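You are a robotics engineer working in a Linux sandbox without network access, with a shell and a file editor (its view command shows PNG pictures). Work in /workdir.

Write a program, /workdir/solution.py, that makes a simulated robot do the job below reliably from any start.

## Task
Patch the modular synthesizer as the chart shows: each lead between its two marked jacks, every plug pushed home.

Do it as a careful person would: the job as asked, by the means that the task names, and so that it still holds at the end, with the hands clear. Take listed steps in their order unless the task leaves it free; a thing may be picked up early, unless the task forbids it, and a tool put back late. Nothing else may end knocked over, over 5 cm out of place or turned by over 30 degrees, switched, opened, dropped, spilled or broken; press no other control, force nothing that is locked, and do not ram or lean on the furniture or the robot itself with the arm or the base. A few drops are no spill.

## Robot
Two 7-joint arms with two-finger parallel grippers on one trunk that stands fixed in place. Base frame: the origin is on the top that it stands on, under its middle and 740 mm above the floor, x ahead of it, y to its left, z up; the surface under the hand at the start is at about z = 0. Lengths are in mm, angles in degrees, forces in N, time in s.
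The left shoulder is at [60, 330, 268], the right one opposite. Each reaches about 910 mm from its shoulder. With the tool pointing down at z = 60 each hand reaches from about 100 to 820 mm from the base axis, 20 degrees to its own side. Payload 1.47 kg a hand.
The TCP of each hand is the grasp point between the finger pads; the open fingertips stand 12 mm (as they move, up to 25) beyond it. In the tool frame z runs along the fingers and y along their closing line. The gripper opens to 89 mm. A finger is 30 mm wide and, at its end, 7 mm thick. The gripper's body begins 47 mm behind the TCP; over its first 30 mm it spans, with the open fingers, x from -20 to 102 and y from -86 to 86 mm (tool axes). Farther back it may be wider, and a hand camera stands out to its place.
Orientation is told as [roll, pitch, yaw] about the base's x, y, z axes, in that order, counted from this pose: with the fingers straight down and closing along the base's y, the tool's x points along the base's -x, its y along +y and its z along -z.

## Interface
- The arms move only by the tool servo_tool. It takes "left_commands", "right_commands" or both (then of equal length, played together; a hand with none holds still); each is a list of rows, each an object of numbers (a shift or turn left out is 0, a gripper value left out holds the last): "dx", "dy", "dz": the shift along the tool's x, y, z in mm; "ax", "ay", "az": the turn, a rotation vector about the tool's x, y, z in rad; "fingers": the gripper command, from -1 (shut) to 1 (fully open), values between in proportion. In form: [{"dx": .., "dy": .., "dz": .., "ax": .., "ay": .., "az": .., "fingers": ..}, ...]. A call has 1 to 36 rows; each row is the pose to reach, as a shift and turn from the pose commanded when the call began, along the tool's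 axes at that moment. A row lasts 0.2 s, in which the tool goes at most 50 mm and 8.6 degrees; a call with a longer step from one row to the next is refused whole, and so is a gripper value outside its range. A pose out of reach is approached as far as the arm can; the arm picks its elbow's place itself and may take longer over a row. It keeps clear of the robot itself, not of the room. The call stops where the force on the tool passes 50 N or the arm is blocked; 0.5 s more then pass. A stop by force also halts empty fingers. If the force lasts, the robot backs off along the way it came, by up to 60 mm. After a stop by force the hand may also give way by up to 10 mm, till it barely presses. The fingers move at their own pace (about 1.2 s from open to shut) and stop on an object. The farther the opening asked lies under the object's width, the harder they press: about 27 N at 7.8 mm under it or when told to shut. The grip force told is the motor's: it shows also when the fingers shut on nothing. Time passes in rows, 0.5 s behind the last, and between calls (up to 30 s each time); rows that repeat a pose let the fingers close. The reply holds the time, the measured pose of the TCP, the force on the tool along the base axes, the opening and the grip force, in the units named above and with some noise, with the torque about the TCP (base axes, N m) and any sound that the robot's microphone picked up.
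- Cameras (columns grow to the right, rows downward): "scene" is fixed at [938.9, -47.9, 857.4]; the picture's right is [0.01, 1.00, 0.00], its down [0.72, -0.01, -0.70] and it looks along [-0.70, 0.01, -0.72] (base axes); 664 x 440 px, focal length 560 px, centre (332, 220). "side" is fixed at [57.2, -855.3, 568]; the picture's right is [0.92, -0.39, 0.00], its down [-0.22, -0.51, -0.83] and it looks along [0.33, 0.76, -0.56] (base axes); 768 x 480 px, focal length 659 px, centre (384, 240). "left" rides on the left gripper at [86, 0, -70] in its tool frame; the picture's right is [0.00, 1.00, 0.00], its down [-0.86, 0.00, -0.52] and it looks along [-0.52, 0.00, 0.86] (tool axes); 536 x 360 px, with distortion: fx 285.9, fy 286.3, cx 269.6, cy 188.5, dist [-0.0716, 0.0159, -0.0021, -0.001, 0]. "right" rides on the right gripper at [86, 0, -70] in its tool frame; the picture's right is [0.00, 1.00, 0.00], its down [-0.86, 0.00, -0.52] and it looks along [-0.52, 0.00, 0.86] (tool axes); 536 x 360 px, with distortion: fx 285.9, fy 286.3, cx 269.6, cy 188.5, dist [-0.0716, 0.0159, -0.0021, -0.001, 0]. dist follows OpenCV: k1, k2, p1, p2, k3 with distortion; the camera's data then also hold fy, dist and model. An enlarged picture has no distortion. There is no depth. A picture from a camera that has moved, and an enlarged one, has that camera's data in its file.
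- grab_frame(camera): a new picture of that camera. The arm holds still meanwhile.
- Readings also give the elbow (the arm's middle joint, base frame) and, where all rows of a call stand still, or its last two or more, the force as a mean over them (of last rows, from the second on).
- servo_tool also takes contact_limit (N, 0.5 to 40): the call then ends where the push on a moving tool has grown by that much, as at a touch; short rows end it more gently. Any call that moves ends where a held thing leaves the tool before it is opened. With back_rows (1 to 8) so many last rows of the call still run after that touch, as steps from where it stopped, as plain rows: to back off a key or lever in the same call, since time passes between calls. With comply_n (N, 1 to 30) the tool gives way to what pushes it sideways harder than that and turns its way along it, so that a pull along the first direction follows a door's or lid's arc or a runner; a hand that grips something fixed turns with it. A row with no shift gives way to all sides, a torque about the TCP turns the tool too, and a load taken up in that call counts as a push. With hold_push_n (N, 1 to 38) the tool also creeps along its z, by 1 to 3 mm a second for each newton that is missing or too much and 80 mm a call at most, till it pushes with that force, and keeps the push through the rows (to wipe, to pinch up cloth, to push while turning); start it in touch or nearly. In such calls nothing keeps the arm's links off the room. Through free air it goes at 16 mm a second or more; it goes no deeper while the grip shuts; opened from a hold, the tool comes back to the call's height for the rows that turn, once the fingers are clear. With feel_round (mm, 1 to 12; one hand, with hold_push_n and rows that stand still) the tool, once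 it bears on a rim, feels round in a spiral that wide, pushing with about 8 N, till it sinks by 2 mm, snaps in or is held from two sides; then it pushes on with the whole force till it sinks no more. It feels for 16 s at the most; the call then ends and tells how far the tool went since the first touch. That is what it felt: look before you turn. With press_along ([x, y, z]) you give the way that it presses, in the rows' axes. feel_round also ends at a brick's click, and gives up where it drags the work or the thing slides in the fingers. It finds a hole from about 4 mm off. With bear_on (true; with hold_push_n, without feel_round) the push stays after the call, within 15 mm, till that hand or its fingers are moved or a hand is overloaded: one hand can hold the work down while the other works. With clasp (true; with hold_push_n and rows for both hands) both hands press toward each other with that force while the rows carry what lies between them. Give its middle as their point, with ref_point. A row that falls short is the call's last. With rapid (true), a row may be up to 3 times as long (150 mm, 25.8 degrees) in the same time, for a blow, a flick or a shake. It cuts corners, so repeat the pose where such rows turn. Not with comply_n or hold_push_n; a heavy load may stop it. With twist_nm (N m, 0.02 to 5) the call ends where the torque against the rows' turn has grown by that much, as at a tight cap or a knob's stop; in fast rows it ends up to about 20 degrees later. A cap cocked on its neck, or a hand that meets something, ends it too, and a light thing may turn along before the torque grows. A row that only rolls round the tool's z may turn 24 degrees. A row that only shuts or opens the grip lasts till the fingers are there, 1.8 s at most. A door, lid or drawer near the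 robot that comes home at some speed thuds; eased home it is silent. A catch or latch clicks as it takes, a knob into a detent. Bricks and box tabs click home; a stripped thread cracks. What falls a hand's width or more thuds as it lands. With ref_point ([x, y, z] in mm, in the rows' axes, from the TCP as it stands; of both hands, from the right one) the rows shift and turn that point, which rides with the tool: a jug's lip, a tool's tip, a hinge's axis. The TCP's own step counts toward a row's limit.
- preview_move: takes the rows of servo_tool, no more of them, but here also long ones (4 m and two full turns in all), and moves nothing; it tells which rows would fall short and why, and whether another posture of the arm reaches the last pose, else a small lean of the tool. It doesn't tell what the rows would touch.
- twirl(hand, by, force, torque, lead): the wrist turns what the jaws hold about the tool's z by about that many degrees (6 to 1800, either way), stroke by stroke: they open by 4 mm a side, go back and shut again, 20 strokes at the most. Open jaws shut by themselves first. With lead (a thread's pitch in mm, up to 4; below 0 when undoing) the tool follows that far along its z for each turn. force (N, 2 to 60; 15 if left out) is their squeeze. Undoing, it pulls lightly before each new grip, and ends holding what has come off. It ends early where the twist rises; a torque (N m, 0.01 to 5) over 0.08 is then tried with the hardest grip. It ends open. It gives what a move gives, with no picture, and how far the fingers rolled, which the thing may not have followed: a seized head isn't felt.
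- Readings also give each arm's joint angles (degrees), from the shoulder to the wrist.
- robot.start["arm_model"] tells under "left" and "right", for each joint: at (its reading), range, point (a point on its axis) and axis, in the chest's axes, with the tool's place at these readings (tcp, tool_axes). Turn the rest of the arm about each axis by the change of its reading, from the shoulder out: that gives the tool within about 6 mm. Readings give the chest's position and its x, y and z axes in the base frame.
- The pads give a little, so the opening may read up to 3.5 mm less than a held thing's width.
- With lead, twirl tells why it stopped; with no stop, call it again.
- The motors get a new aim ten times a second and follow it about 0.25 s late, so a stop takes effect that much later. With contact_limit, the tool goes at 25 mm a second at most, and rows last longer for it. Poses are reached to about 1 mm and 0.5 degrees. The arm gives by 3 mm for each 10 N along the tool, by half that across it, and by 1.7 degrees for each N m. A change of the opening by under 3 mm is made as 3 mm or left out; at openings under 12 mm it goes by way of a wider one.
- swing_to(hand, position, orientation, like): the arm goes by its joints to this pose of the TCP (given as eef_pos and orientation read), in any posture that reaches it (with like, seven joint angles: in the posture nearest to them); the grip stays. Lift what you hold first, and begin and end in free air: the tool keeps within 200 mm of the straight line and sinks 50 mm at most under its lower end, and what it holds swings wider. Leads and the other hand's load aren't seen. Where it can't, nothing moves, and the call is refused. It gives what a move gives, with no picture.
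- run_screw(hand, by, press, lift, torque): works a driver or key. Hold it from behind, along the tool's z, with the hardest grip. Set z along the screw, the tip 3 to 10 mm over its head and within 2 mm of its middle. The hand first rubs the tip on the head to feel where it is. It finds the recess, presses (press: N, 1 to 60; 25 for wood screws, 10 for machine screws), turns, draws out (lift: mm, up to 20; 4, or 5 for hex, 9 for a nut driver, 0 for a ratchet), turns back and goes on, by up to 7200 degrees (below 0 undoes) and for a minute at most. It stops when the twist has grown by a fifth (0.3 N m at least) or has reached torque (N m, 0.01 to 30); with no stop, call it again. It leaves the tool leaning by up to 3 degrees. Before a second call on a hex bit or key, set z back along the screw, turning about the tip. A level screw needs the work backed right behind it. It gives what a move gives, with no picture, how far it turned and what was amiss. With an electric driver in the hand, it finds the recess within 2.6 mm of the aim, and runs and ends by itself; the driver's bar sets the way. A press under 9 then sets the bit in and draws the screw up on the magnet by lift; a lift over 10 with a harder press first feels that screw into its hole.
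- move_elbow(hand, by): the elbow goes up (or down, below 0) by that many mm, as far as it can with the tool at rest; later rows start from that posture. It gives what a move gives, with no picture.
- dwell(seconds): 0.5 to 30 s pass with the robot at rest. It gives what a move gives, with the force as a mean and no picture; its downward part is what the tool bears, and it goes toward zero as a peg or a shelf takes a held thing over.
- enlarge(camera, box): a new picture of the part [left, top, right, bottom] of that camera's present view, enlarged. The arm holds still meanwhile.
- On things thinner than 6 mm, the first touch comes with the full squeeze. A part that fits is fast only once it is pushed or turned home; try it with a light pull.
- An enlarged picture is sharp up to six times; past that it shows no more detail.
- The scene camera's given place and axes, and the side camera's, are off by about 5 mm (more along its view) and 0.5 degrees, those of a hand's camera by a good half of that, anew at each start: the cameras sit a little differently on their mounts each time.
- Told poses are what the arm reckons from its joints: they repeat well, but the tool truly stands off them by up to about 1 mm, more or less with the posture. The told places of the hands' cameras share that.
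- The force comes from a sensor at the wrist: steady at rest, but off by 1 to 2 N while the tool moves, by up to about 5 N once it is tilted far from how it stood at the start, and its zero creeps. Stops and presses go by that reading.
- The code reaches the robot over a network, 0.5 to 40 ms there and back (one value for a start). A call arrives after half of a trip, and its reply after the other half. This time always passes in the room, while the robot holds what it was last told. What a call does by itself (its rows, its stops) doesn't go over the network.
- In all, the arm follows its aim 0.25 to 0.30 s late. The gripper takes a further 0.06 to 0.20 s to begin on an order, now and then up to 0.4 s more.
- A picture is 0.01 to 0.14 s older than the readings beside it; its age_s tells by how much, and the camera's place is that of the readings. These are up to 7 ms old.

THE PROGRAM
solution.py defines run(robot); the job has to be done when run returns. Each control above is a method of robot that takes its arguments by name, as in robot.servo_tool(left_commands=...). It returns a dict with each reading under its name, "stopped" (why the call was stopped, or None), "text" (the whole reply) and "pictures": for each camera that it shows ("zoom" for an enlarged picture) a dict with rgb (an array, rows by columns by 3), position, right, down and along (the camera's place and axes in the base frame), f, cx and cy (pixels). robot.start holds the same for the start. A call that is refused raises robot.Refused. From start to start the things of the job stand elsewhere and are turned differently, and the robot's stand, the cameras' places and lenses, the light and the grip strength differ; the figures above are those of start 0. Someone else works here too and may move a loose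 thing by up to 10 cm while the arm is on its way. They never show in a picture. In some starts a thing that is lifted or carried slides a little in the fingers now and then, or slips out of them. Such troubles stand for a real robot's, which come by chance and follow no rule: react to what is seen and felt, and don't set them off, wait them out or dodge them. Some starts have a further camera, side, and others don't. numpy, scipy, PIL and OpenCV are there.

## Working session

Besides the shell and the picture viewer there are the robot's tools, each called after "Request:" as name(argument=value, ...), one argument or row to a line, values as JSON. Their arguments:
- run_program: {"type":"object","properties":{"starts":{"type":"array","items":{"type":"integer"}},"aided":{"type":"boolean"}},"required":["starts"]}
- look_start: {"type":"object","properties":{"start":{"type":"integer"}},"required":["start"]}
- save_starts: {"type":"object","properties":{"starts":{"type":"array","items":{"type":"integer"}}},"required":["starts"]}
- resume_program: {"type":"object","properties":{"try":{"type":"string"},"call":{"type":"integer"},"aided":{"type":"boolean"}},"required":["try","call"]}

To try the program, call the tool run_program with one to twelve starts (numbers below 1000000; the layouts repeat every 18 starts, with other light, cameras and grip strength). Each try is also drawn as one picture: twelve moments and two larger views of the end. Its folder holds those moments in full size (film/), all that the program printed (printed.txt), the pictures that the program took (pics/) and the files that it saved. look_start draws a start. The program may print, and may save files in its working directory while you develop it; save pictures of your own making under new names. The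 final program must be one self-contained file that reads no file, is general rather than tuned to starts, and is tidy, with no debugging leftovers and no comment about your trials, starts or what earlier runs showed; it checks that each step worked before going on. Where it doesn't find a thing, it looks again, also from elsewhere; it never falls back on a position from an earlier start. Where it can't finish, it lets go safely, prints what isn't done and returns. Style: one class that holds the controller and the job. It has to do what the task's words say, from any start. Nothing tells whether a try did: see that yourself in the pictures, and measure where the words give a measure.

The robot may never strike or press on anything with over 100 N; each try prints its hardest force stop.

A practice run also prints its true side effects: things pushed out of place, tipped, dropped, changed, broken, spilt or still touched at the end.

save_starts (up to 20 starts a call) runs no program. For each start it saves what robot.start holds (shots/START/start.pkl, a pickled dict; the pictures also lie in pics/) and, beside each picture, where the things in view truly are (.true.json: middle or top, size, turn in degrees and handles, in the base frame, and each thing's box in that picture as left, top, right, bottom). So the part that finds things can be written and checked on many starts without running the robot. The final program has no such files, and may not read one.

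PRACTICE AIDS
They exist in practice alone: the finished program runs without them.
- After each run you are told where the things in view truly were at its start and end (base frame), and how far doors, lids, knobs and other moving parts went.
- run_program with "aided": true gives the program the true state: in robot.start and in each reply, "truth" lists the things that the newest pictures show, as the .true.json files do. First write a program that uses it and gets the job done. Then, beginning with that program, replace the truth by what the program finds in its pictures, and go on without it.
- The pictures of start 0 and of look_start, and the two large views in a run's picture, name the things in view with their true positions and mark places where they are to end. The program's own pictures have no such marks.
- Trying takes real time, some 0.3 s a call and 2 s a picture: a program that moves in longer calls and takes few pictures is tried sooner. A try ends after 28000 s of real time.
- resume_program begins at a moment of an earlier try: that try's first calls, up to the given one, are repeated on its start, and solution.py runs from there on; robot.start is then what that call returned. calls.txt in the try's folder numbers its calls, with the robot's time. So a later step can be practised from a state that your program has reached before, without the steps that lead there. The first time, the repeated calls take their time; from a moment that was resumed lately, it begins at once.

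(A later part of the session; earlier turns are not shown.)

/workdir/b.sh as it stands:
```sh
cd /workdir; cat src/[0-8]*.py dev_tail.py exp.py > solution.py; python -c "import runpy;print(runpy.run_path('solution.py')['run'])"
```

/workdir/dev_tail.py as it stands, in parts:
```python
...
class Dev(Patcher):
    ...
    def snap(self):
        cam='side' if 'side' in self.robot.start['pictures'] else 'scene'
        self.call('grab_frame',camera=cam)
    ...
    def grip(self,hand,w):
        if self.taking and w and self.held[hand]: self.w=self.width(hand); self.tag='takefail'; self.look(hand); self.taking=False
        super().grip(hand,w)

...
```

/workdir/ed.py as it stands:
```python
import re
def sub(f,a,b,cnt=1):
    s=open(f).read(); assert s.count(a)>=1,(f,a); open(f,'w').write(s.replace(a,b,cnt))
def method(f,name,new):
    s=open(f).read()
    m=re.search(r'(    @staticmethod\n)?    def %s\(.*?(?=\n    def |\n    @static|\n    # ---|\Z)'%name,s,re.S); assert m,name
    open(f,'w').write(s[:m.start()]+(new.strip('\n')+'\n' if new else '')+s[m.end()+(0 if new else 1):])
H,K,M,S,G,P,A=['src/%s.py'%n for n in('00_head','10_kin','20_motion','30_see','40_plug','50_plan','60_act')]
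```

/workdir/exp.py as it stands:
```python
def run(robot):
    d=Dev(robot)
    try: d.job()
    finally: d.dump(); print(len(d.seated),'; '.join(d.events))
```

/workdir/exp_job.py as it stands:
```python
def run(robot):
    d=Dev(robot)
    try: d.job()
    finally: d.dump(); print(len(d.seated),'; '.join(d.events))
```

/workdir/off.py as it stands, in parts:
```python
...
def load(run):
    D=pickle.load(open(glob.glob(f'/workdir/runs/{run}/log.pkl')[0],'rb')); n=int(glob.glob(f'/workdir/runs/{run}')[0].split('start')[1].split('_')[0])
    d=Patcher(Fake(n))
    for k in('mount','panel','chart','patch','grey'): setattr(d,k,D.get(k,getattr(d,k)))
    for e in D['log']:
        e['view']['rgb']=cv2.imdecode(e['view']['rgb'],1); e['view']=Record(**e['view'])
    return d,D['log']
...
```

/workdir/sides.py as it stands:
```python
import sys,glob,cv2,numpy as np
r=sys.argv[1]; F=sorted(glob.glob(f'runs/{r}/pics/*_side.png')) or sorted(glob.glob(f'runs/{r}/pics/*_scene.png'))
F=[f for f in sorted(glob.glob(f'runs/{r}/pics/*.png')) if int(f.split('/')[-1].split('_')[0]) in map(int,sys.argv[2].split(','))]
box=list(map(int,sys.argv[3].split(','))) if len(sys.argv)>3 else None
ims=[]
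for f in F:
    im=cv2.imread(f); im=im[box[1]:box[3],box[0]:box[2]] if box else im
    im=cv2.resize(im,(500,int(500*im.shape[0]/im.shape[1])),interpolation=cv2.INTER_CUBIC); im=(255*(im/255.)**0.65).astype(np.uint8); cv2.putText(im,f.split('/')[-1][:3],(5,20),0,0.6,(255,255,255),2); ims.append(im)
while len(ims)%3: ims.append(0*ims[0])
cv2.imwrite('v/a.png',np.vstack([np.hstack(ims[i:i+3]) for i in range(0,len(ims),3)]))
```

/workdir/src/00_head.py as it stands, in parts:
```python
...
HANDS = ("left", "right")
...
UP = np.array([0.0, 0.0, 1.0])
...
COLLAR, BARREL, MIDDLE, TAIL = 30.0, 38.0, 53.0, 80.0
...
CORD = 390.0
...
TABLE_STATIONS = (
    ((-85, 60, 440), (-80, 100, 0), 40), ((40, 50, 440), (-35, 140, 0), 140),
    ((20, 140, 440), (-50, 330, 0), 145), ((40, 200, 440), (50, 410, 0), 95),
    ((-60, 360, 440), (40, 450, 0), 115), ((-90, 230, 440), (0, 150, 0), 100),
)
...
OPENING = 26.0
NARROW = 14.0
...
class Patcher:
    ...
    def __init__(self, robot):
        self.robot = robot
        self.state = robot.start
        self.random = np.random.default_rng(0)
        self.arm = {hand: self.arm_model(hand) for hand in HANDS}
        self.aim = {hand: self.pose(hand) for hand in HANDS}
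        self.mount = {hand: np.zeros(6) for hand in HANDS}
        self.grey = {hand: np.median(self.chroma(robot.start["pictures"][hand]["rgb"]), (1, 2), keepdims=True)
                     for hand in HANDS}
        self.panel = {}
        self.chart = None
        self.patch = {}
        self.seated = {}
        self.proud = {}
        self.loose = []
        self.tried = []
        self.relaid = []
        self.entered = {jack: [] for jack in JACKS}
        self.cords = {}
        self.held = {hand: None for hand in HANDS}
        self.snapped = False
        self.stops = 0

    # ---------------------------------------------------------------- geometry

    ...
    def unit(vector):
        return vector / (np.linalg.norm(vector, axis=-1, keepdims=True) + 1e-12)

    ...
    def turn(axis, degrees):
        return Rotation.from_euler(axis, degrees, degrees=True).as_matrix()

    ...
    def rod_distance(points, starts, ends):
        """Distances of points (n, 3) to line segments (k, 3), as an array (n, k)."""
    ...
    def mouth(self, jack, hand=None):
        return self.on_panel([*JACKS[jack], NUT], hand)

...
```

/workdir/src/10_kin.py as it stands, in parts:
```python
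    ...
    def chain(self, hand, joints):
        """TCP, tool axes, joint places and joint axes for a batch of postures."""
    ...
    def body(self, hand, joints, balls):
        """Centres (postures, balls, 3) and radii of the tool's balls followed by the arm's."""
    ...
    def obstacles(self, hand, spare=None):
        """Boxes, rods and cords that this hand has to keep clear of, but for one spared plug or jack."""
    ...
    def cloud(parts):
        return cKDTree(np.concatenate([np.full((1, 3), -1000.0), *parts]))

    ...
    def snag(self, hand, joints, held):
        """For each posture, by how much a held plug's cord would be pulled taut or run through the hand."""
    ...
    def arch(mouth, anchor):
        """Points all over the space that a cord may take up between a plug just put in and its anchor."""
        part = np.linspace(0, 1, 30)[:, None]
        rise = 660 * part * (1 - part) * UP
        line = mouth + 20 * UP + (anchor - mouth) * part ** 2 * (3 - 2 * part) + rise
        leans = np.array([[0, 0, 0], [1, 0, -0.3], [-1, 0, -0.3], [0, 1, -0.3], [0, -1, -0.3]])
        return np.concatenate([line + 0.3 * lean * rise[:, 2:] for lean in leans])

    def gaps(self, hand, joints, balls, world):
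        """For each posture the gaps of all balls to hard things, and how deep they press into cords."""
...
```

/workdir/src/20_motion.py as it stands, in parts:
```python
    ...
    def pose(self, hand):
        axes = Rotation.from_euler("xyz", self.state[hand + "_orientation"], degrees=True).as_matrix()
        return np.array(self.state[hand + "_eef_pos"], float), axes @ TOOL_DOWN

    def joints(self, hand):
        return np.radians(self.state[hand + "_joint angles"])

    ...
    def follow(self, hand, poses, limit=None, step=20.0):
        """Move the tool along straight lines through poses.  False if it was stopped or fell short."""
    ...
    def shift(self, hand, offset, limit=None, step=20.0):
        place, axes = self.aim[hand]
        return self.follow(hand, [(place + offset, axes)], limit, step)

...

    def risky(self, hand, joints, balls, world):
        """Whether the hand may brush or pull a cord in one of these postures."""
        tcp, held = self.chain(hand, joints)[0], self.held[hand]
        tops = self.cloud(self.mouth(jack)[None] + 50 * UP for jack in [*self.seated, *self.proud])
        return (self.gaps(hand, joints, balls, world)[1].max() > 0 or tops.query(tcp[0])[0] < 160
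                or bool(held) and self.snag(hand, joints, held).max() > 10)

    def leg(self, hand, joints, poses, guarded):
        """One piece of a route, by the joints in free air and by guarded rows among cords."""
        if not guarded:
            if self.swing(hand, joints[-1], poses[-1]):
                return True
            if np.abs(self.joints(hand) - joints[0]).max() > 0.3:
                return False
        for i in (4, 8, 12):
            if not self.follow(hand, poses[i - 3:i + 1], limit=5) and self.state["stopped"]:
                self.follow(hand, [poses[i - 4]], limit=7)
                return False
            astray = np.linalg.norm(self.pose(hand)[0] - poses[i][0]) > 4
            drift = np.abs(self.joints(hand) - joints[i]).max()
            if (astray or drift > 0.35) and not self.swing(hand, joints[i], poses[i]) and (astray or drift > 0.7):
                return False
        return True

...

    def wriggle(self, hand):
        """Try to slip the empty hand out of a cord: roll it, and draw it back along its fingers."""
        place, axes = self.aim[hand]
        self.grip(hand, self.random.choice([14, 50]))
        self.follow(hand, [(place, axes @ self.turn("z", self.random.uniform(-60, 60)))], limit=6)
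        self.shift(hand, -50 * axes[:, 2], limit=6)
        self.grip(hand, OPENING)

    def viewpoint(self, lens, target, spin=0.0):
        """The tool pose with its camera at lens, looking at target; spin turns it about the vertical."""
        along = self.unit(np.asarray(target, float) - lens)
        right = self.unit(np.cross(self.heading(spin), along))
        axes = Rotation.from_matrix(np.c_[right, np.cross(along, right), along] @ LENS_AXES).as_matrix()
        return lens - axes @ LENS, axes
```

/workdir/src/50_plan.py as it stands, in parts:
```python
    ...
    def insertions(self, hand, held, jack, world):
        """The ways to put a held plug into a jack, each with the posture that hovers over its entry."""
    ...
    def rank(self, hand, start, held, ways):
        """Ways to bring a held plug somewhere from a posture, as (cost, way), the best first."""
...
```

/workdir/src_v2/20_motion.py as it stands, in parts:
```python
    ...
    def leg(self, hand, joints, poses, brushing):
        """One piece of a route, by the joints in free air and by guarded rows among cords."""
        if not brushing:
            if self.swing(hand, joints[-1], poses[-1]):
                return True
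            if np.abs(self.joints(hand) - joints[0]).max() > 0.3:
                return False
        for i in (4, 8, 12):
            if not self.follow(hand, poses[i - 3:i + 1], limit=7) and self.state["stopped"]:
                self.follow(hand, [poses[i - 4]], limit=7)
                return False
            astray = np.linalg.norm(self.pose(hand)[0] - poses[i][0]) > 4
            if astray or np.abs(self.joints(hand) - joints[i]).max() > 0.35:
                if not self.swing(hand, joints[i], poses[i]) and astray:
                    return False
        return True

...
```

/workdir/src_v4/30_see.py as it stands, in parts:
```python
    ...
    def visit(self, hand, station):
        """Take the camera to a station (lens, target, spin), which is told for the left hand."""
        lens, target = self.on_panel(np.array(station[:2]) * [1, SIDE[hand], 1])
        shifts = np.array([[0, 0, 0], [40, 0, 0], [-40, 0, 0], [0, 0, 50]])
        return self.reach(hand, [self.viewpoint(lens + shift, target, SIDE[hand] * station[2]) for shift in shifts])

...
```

View /workdir/v/a.png

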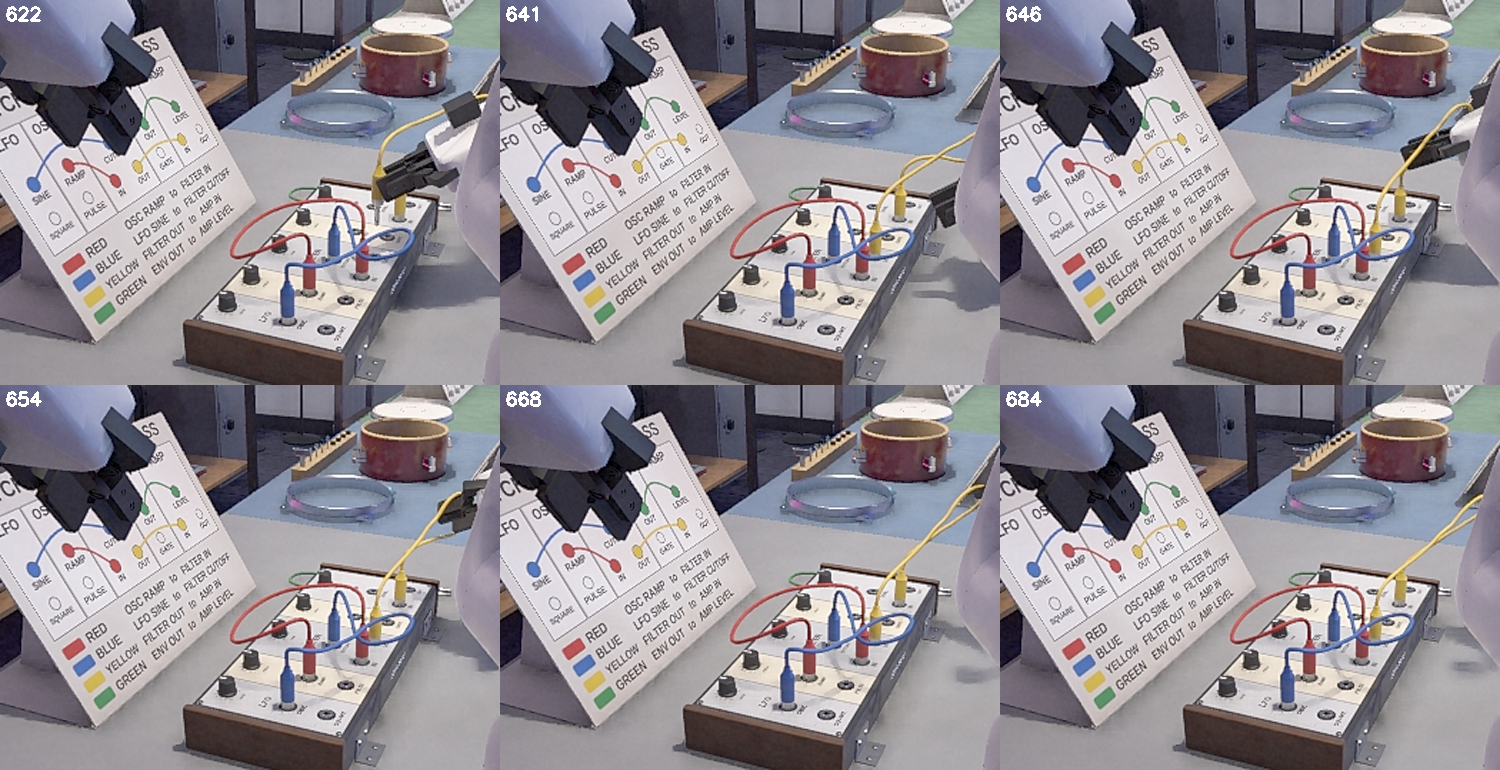

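```bash
cd /workdir; cat > e3.py <<'E'
from ed import *
method(M,'risky','''
    def risky(self, hand, joints, balls, world):
        """Whether the hand may brush or pull a cord in one of these postures, or starts where one may loop it."""
        centres, held = self.body(hand, joints[:1], balls)[0][0], self.held[hand]
        tops = self.cloud(self.mouth(jack)[None] + 50 * UP for jack in [*self.seated, *self.proud])
        return (self.gaps(hand, joints, balls, world)[1].max() > 0 or tops.query(centres)[0].min() < CORD / 2 + 20
                or bool(held) and self.snag(hand, joints, held).max() > 10)
''')
method(M,'wriggle','''
    def wriggle(self, hand):
        """Try to slip the empty hand out of a loop of cord: give it slack, roll the hand and raise it.

        A cord mostly hangs on the gripper's back, which is turned toward the latest lead's jacks; else any roll is tried.
        """
        place, axes = self.aim[hand]
        latest = [jack for jack, colour in self.seated.items() if colour == [*self.seated.values()][-1]]
        pull = self.unit(np.mean([self.mouth(jack) for jack in latest], 0) - place + 50 * UP) if latest else -UP
        roll = np.degrees(np.arctan2(-pull @ axes[:, 1], -pull @ axes[:, 0]))
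        self.wriggles += 1
        if abs(roll) < 40 or self.wriggles % 3 == 0:
            roll = self.random.choice([-1, 1]) * self.random.uniform(50, 130)
        spin = self.joints(hand)[6] * self.arm[hand].axes[6] @ self.arm[hand].tool[:, 2]
        roll = np.clip(np.clip(roll, -140, 140), -165 - np.degrees(spin), 165 - np.degrees(spin))
        self.grip(hand, NARROW)
        self.shift(hand, 20 * pull, limit=5)
        self.follow(hand, [(self.aim[hand][0], axes @ self.turn("z", roll))], limit=5)
        if not self.shift(hand, np.clip(400 - place[2], 0, 130) * UP, limit=5):
            self.shift(hand, -15 * UP, limit=5)
        self.grip(hand, OPENING)
''')
sub(H,"        self.stops = 0\n","        self.stops = 0\n        self.wriggles = 0\n")
E
python3 e3.py; cat > t2.py <<'E'
from off import *
d,L=load('025_start135'); 
for h in HANDS: print(d.arm[h].axes[6]@d.arm[h].tool[:,2],np.degrees(d.arm[h].limits[6]))
e=L[139]; hand='right'; d.state=dict(d.state); d.seated=e['seated']
for h in HANDS: d.state[h+'_joint angles']=np.degrees(e['joints'][h])
held=e['held']; W=d.insertions(hand,held,'FILTER OUT',d.obstacles(hand))
def cordpts(j):
    tcp,tool=d.chain(hand,j)[:2]; tail=held.tip-TAIL*held.axis; anchor=(held.anchor-tcp[0])@tool[0]; parts=np.linspace(.3,.9,7)[:,None]
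    return (1-parts**2)*tail-220*parts*(1-parts)*held.axis+parts**2*anchor
start=L[137]['joints'][hand]
for c,w in sorted(d.rank(hand,start,held,W),key=lambda cw:np.arctan2(cw[1].side[1],cw[1].side[0])%6.283):
    q=cordpts(w.joints[None]); print('%.0f c%.1f own%.1f snag %.0f box %.0f'%(np.degrees(np.arctan2(w.side[1],w.side[0]))%360,c,w.cost,d.snag(hand,w.joints[None],held)[0],d.rod_distance(q,np.array([[-48,0,-80.]]),np.array([[-48,0,-120.]])).min()),np.degrees(w.joints).round().astype(int))
E
python3 t2.py | head -40
```

```text
-0.9999999999977016 [-175.  175.]
0.9999999999989999 [-175.  175.]
204 c3.9 own1.3 snag 0 box 68 [  73  -20    2  164 -105   45  -39]
204 c8.2 own5.7 snag 0 box 68 [ -6 -76  73 165 -72 -24 -42]
216 c4.5 own2.2 snag 0 box 62 [  54  -24   11  166 -129   30  -28]
228 c6.5 own3.9 snag 0 box 55 [  70  -26  -14  167 -156   26  -24]
```

```bash
cd /workdir; cat > body3.py <<'E'
def body(d,hand,S):
    d.held[hand]=None
    d.cords['yellow']=d.arch(d.mouth('FILTER OUT')+30*UP,d.mouth('AMP IN')+90*UP)
    d.visit(hand,TABLE_STATIONS[0]); d.snap(); print(d.pose(hand)[0])
E
python3 mkres.py body3.py 025_start135:140:795; sh b.sh; sed -n '586,589p' runs/025_start135/calls.txt; head -c 300 runs/025_start135/calls.txt
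```

```text
<function run at 0x7f06d068a5c0>
586 792.6 s servo_tool
587 795.1 s servo_tool
588 795.2 s enlarge
589 795.2 s grab_frame
1 1.6 s servo_tool
2 3.4 s servo_tool
3 4.9 s swing_to
4 6.4 s swing_to
5 7.8 s swing_to
6 7.8 s grab_frame
7 10.1 s swing_to
8 10.1 s grab_frame
9 11.4 s swing_to
10 11.4 s grab_frame
11 12.8 s swing_to
12 12.8 s grab_frame
13 14.2 s swing_to
14 14.2 s grab_frame
15 15.6 s swing_to
16 15.6 s grab_f
```

Request:
resume_program(
  try="025_start135",
  call=588,
)

```text
start 135: the program ran to its end; ended at 841 s after 23 calls; force stops 0; side effects: none; picture: runs/026_start135/film.png
truly, at the start (base frame, mm): red patch lead middle [253.0, 160.0, 77.0]; red patch plug middle [177.0, 201.0, 8.0], turned -96.0 degrees; red patch plug middle [172.0, 153.0, 8.0], turned -96.0 degrees; blue patch lead middle [454.0, 342.0, 4.0]; blue patch plug middle [337.0, 421.0, 8.0], turned -114.0 degrees; blue patch plug middle [317.0, 377.0, 8.0], turned -114.0 degrees; yellow patch lead middle [308.0, -326.0, 3.0]; yellow patch plug middle [167.0, -347.0, 8.0], turned -52.0 degrees; yellow patch plug middle [197.0, -385.0, 8.0], turned -52.0 degrees; green patch lead middle [425.0, -255.0, 4.0]; green patch plug middle [284.0, -257.0, 8.0], turned -79.0 degrees; green patch plug middle [293.0, -304.0, 8.0], turned -79.0 degrees; modular rate knob middle [412.0, 178.0, 62.0], turned to 135.0 degrees (shut 0.0, open 270.0); modular pitch knob middle [412.0, 114.0, 62.0], turned to 135.0 degrees (shut 0.0, open 270.0); modular volume knob middle [412.0, -138.0, 62.0], turned to 135.0 degrees (shut 0.0, open 270.0); modular tone knob middle [412.0, 30.0, 62.0], turned to 135.0 degrees (shut 0.0, open 270.0)
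truly, at the end (base frame, mm): red patch lead middle [374.0, 90.0, 118.0]; red patch plug middle [293.0, 56.0, 60.0], turned -7.0 degrees; red patch plug middle [338.0, 114.0, 60.0], turned 143.0 degrees; blue patch lead middle [289.0, 103.0, 122.0]; blue patch plug middle [338.0, 178.0, 60.0], turned 6.0 degrees; blue patch plug middle [338.0, 30.0, 60.0], turned 125.0 degrees; yellow patch lead middle [241.0, -83.0, 163.0]; yellow patch plug middle [293.0, 4.0, 60.0], turned -113.0 degrees; yellow patch plug middle [293.0, -112.0, 60.0], turned -153.0 degrees; green patch lead middle [423.0, -251.0, 4.0]; green patch plug middle [284.0, -257.0, 8.0], turned -79.0 degrees; green patch plug middle [287.0, -276.0, 8.0], turned -89.0 degrees; modular decay knob middle [412.0, -54.0, 62.0], turned to 135.0 degrees (shut 0.0, open 270.0); modular volume knob middle [412.0, -138.0, 62.0], turned to 135.0 degrees (shut 0.0, open 270.0); modular tone knob middle [412.0, 30.0, 62.0], turned to 135.0 degrees (shut 0.0, open 270.0); modular pitch knob middle [412.0, 114.0, 62.0], turned to 135.0 degrees (shut 0.0, open 270.0)
truly, parts that move: modular rate knob turns from 0 (shut) to 270 (open) degrees: 135 at the start, 135 to 135 on the way, 135 at the end; modular pitch knob turns from 0 (shut) to 270 (open) degrees: 135 at the start, 135 to 135 on the way, 135 at the end; modular volume knob turns from 0 (shut) to 270 (open) degrees: 135 at the start, 135 to 135 on the way, 135 at the end; modular tone knob turns from 0 (shut) to 270 (open) degrees: 135 at the start, 135 to 135 on the way, 135 at the end; modular decay knob turns from 0 (shut) to 270 (open) degrees: 135 at the start, 135 to 135 on the way, 135 at the end
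[265.7 -81.9 393.5]
wriggle@3; wriggle@15
```

```bash
cd /workdir; cut -c1-170 runs/026_start135/trace.txt; ls runs/026_start135/pics | grep -v json | tr '\n' ' '
```

```text
[c2 802s p0]   touch leg travel (266 -125 160) (-0 2 -1)
[c3 805s p0]   travel failed (296 -82 391) (32 -18 -3 111 24 100 -108) at (246 -79 148) (76 -24 14 171 -79 59 -43)
[c3 805s p0] !! wriggle
[c8 816s p0]   touch shift wriggle (261 -71 199) (1 -1 -4)
[c14 826s p0]   touch leg travel (252 -104 279) (-1 0 0)
[c15 828s p0]   travel failed (326 -82 388) (28 -9 -3 103 26 105 -110) at (231 -99 248) (104 -52 -21 156 -49 81 -150)
[c15 828s p0] !! wriggle
641_zoom.png 646_scene.png 658_scene.png 665_scene.png 
```

```bash
cd /workdir; python3 sides.py 026_start135 646,658,665 130,60,480,330
```

```text
(no output)
```

View /workdir/v/a.png

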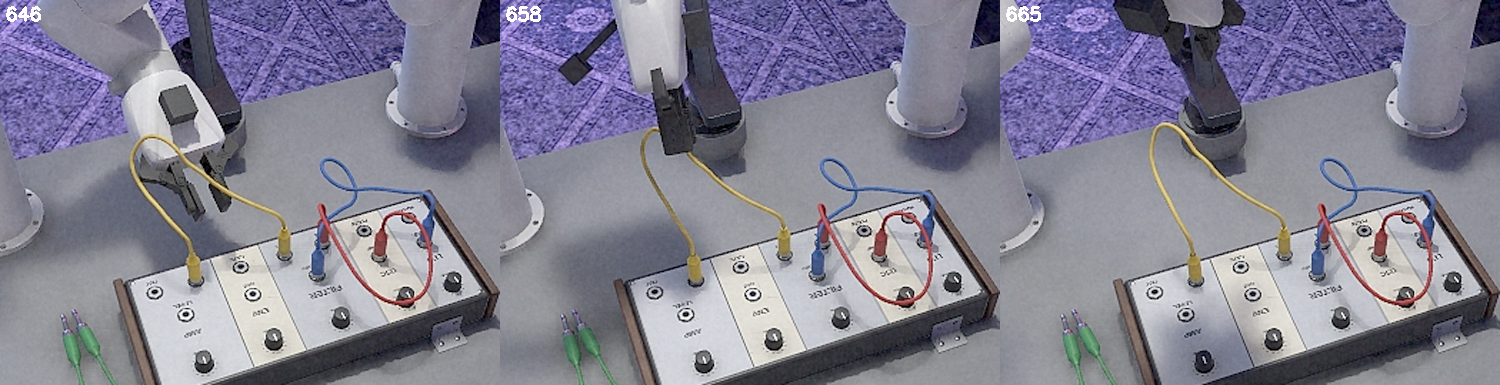

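```bash
cd /workdir; cat > e4.py <<'E'
from ed import *
sub(M,"""        if not self.shift(hand, np.clip(400 - place[2], 0, 130) * UP, limit=5):
            self.shift(hand, -15 * UP, limit=5)
""","""        for way in (-60 * axes[:, 2], np.clip(400 - place[2], 0, 110) * UP):
            if not self.shift(hand, way, limit=6) and self.state["stopped"]:
                self.shift(hand, -15 * self.unit(way), limit=6)
""")
sub(M,"self.turn(\"z\", roll))], limit=5)","self.turn(\"z\", roll))], limit=7)")
sub(M,"poses[i - 3:i + 1], limit=5)","poses[i - 3:i + 1], limit=7)")
sub(M,"[poses[i - 4]], limit=7)","[poses[i - 4]], limit=9)")
sub(M,"roll the hand and raise it.","roll the hand, draw it back and up.")
E
python3 e4.py; cp exp_job.py exp.py; sh b.sh
```

```text
<function run at 0x7f60fcf6e520>
```

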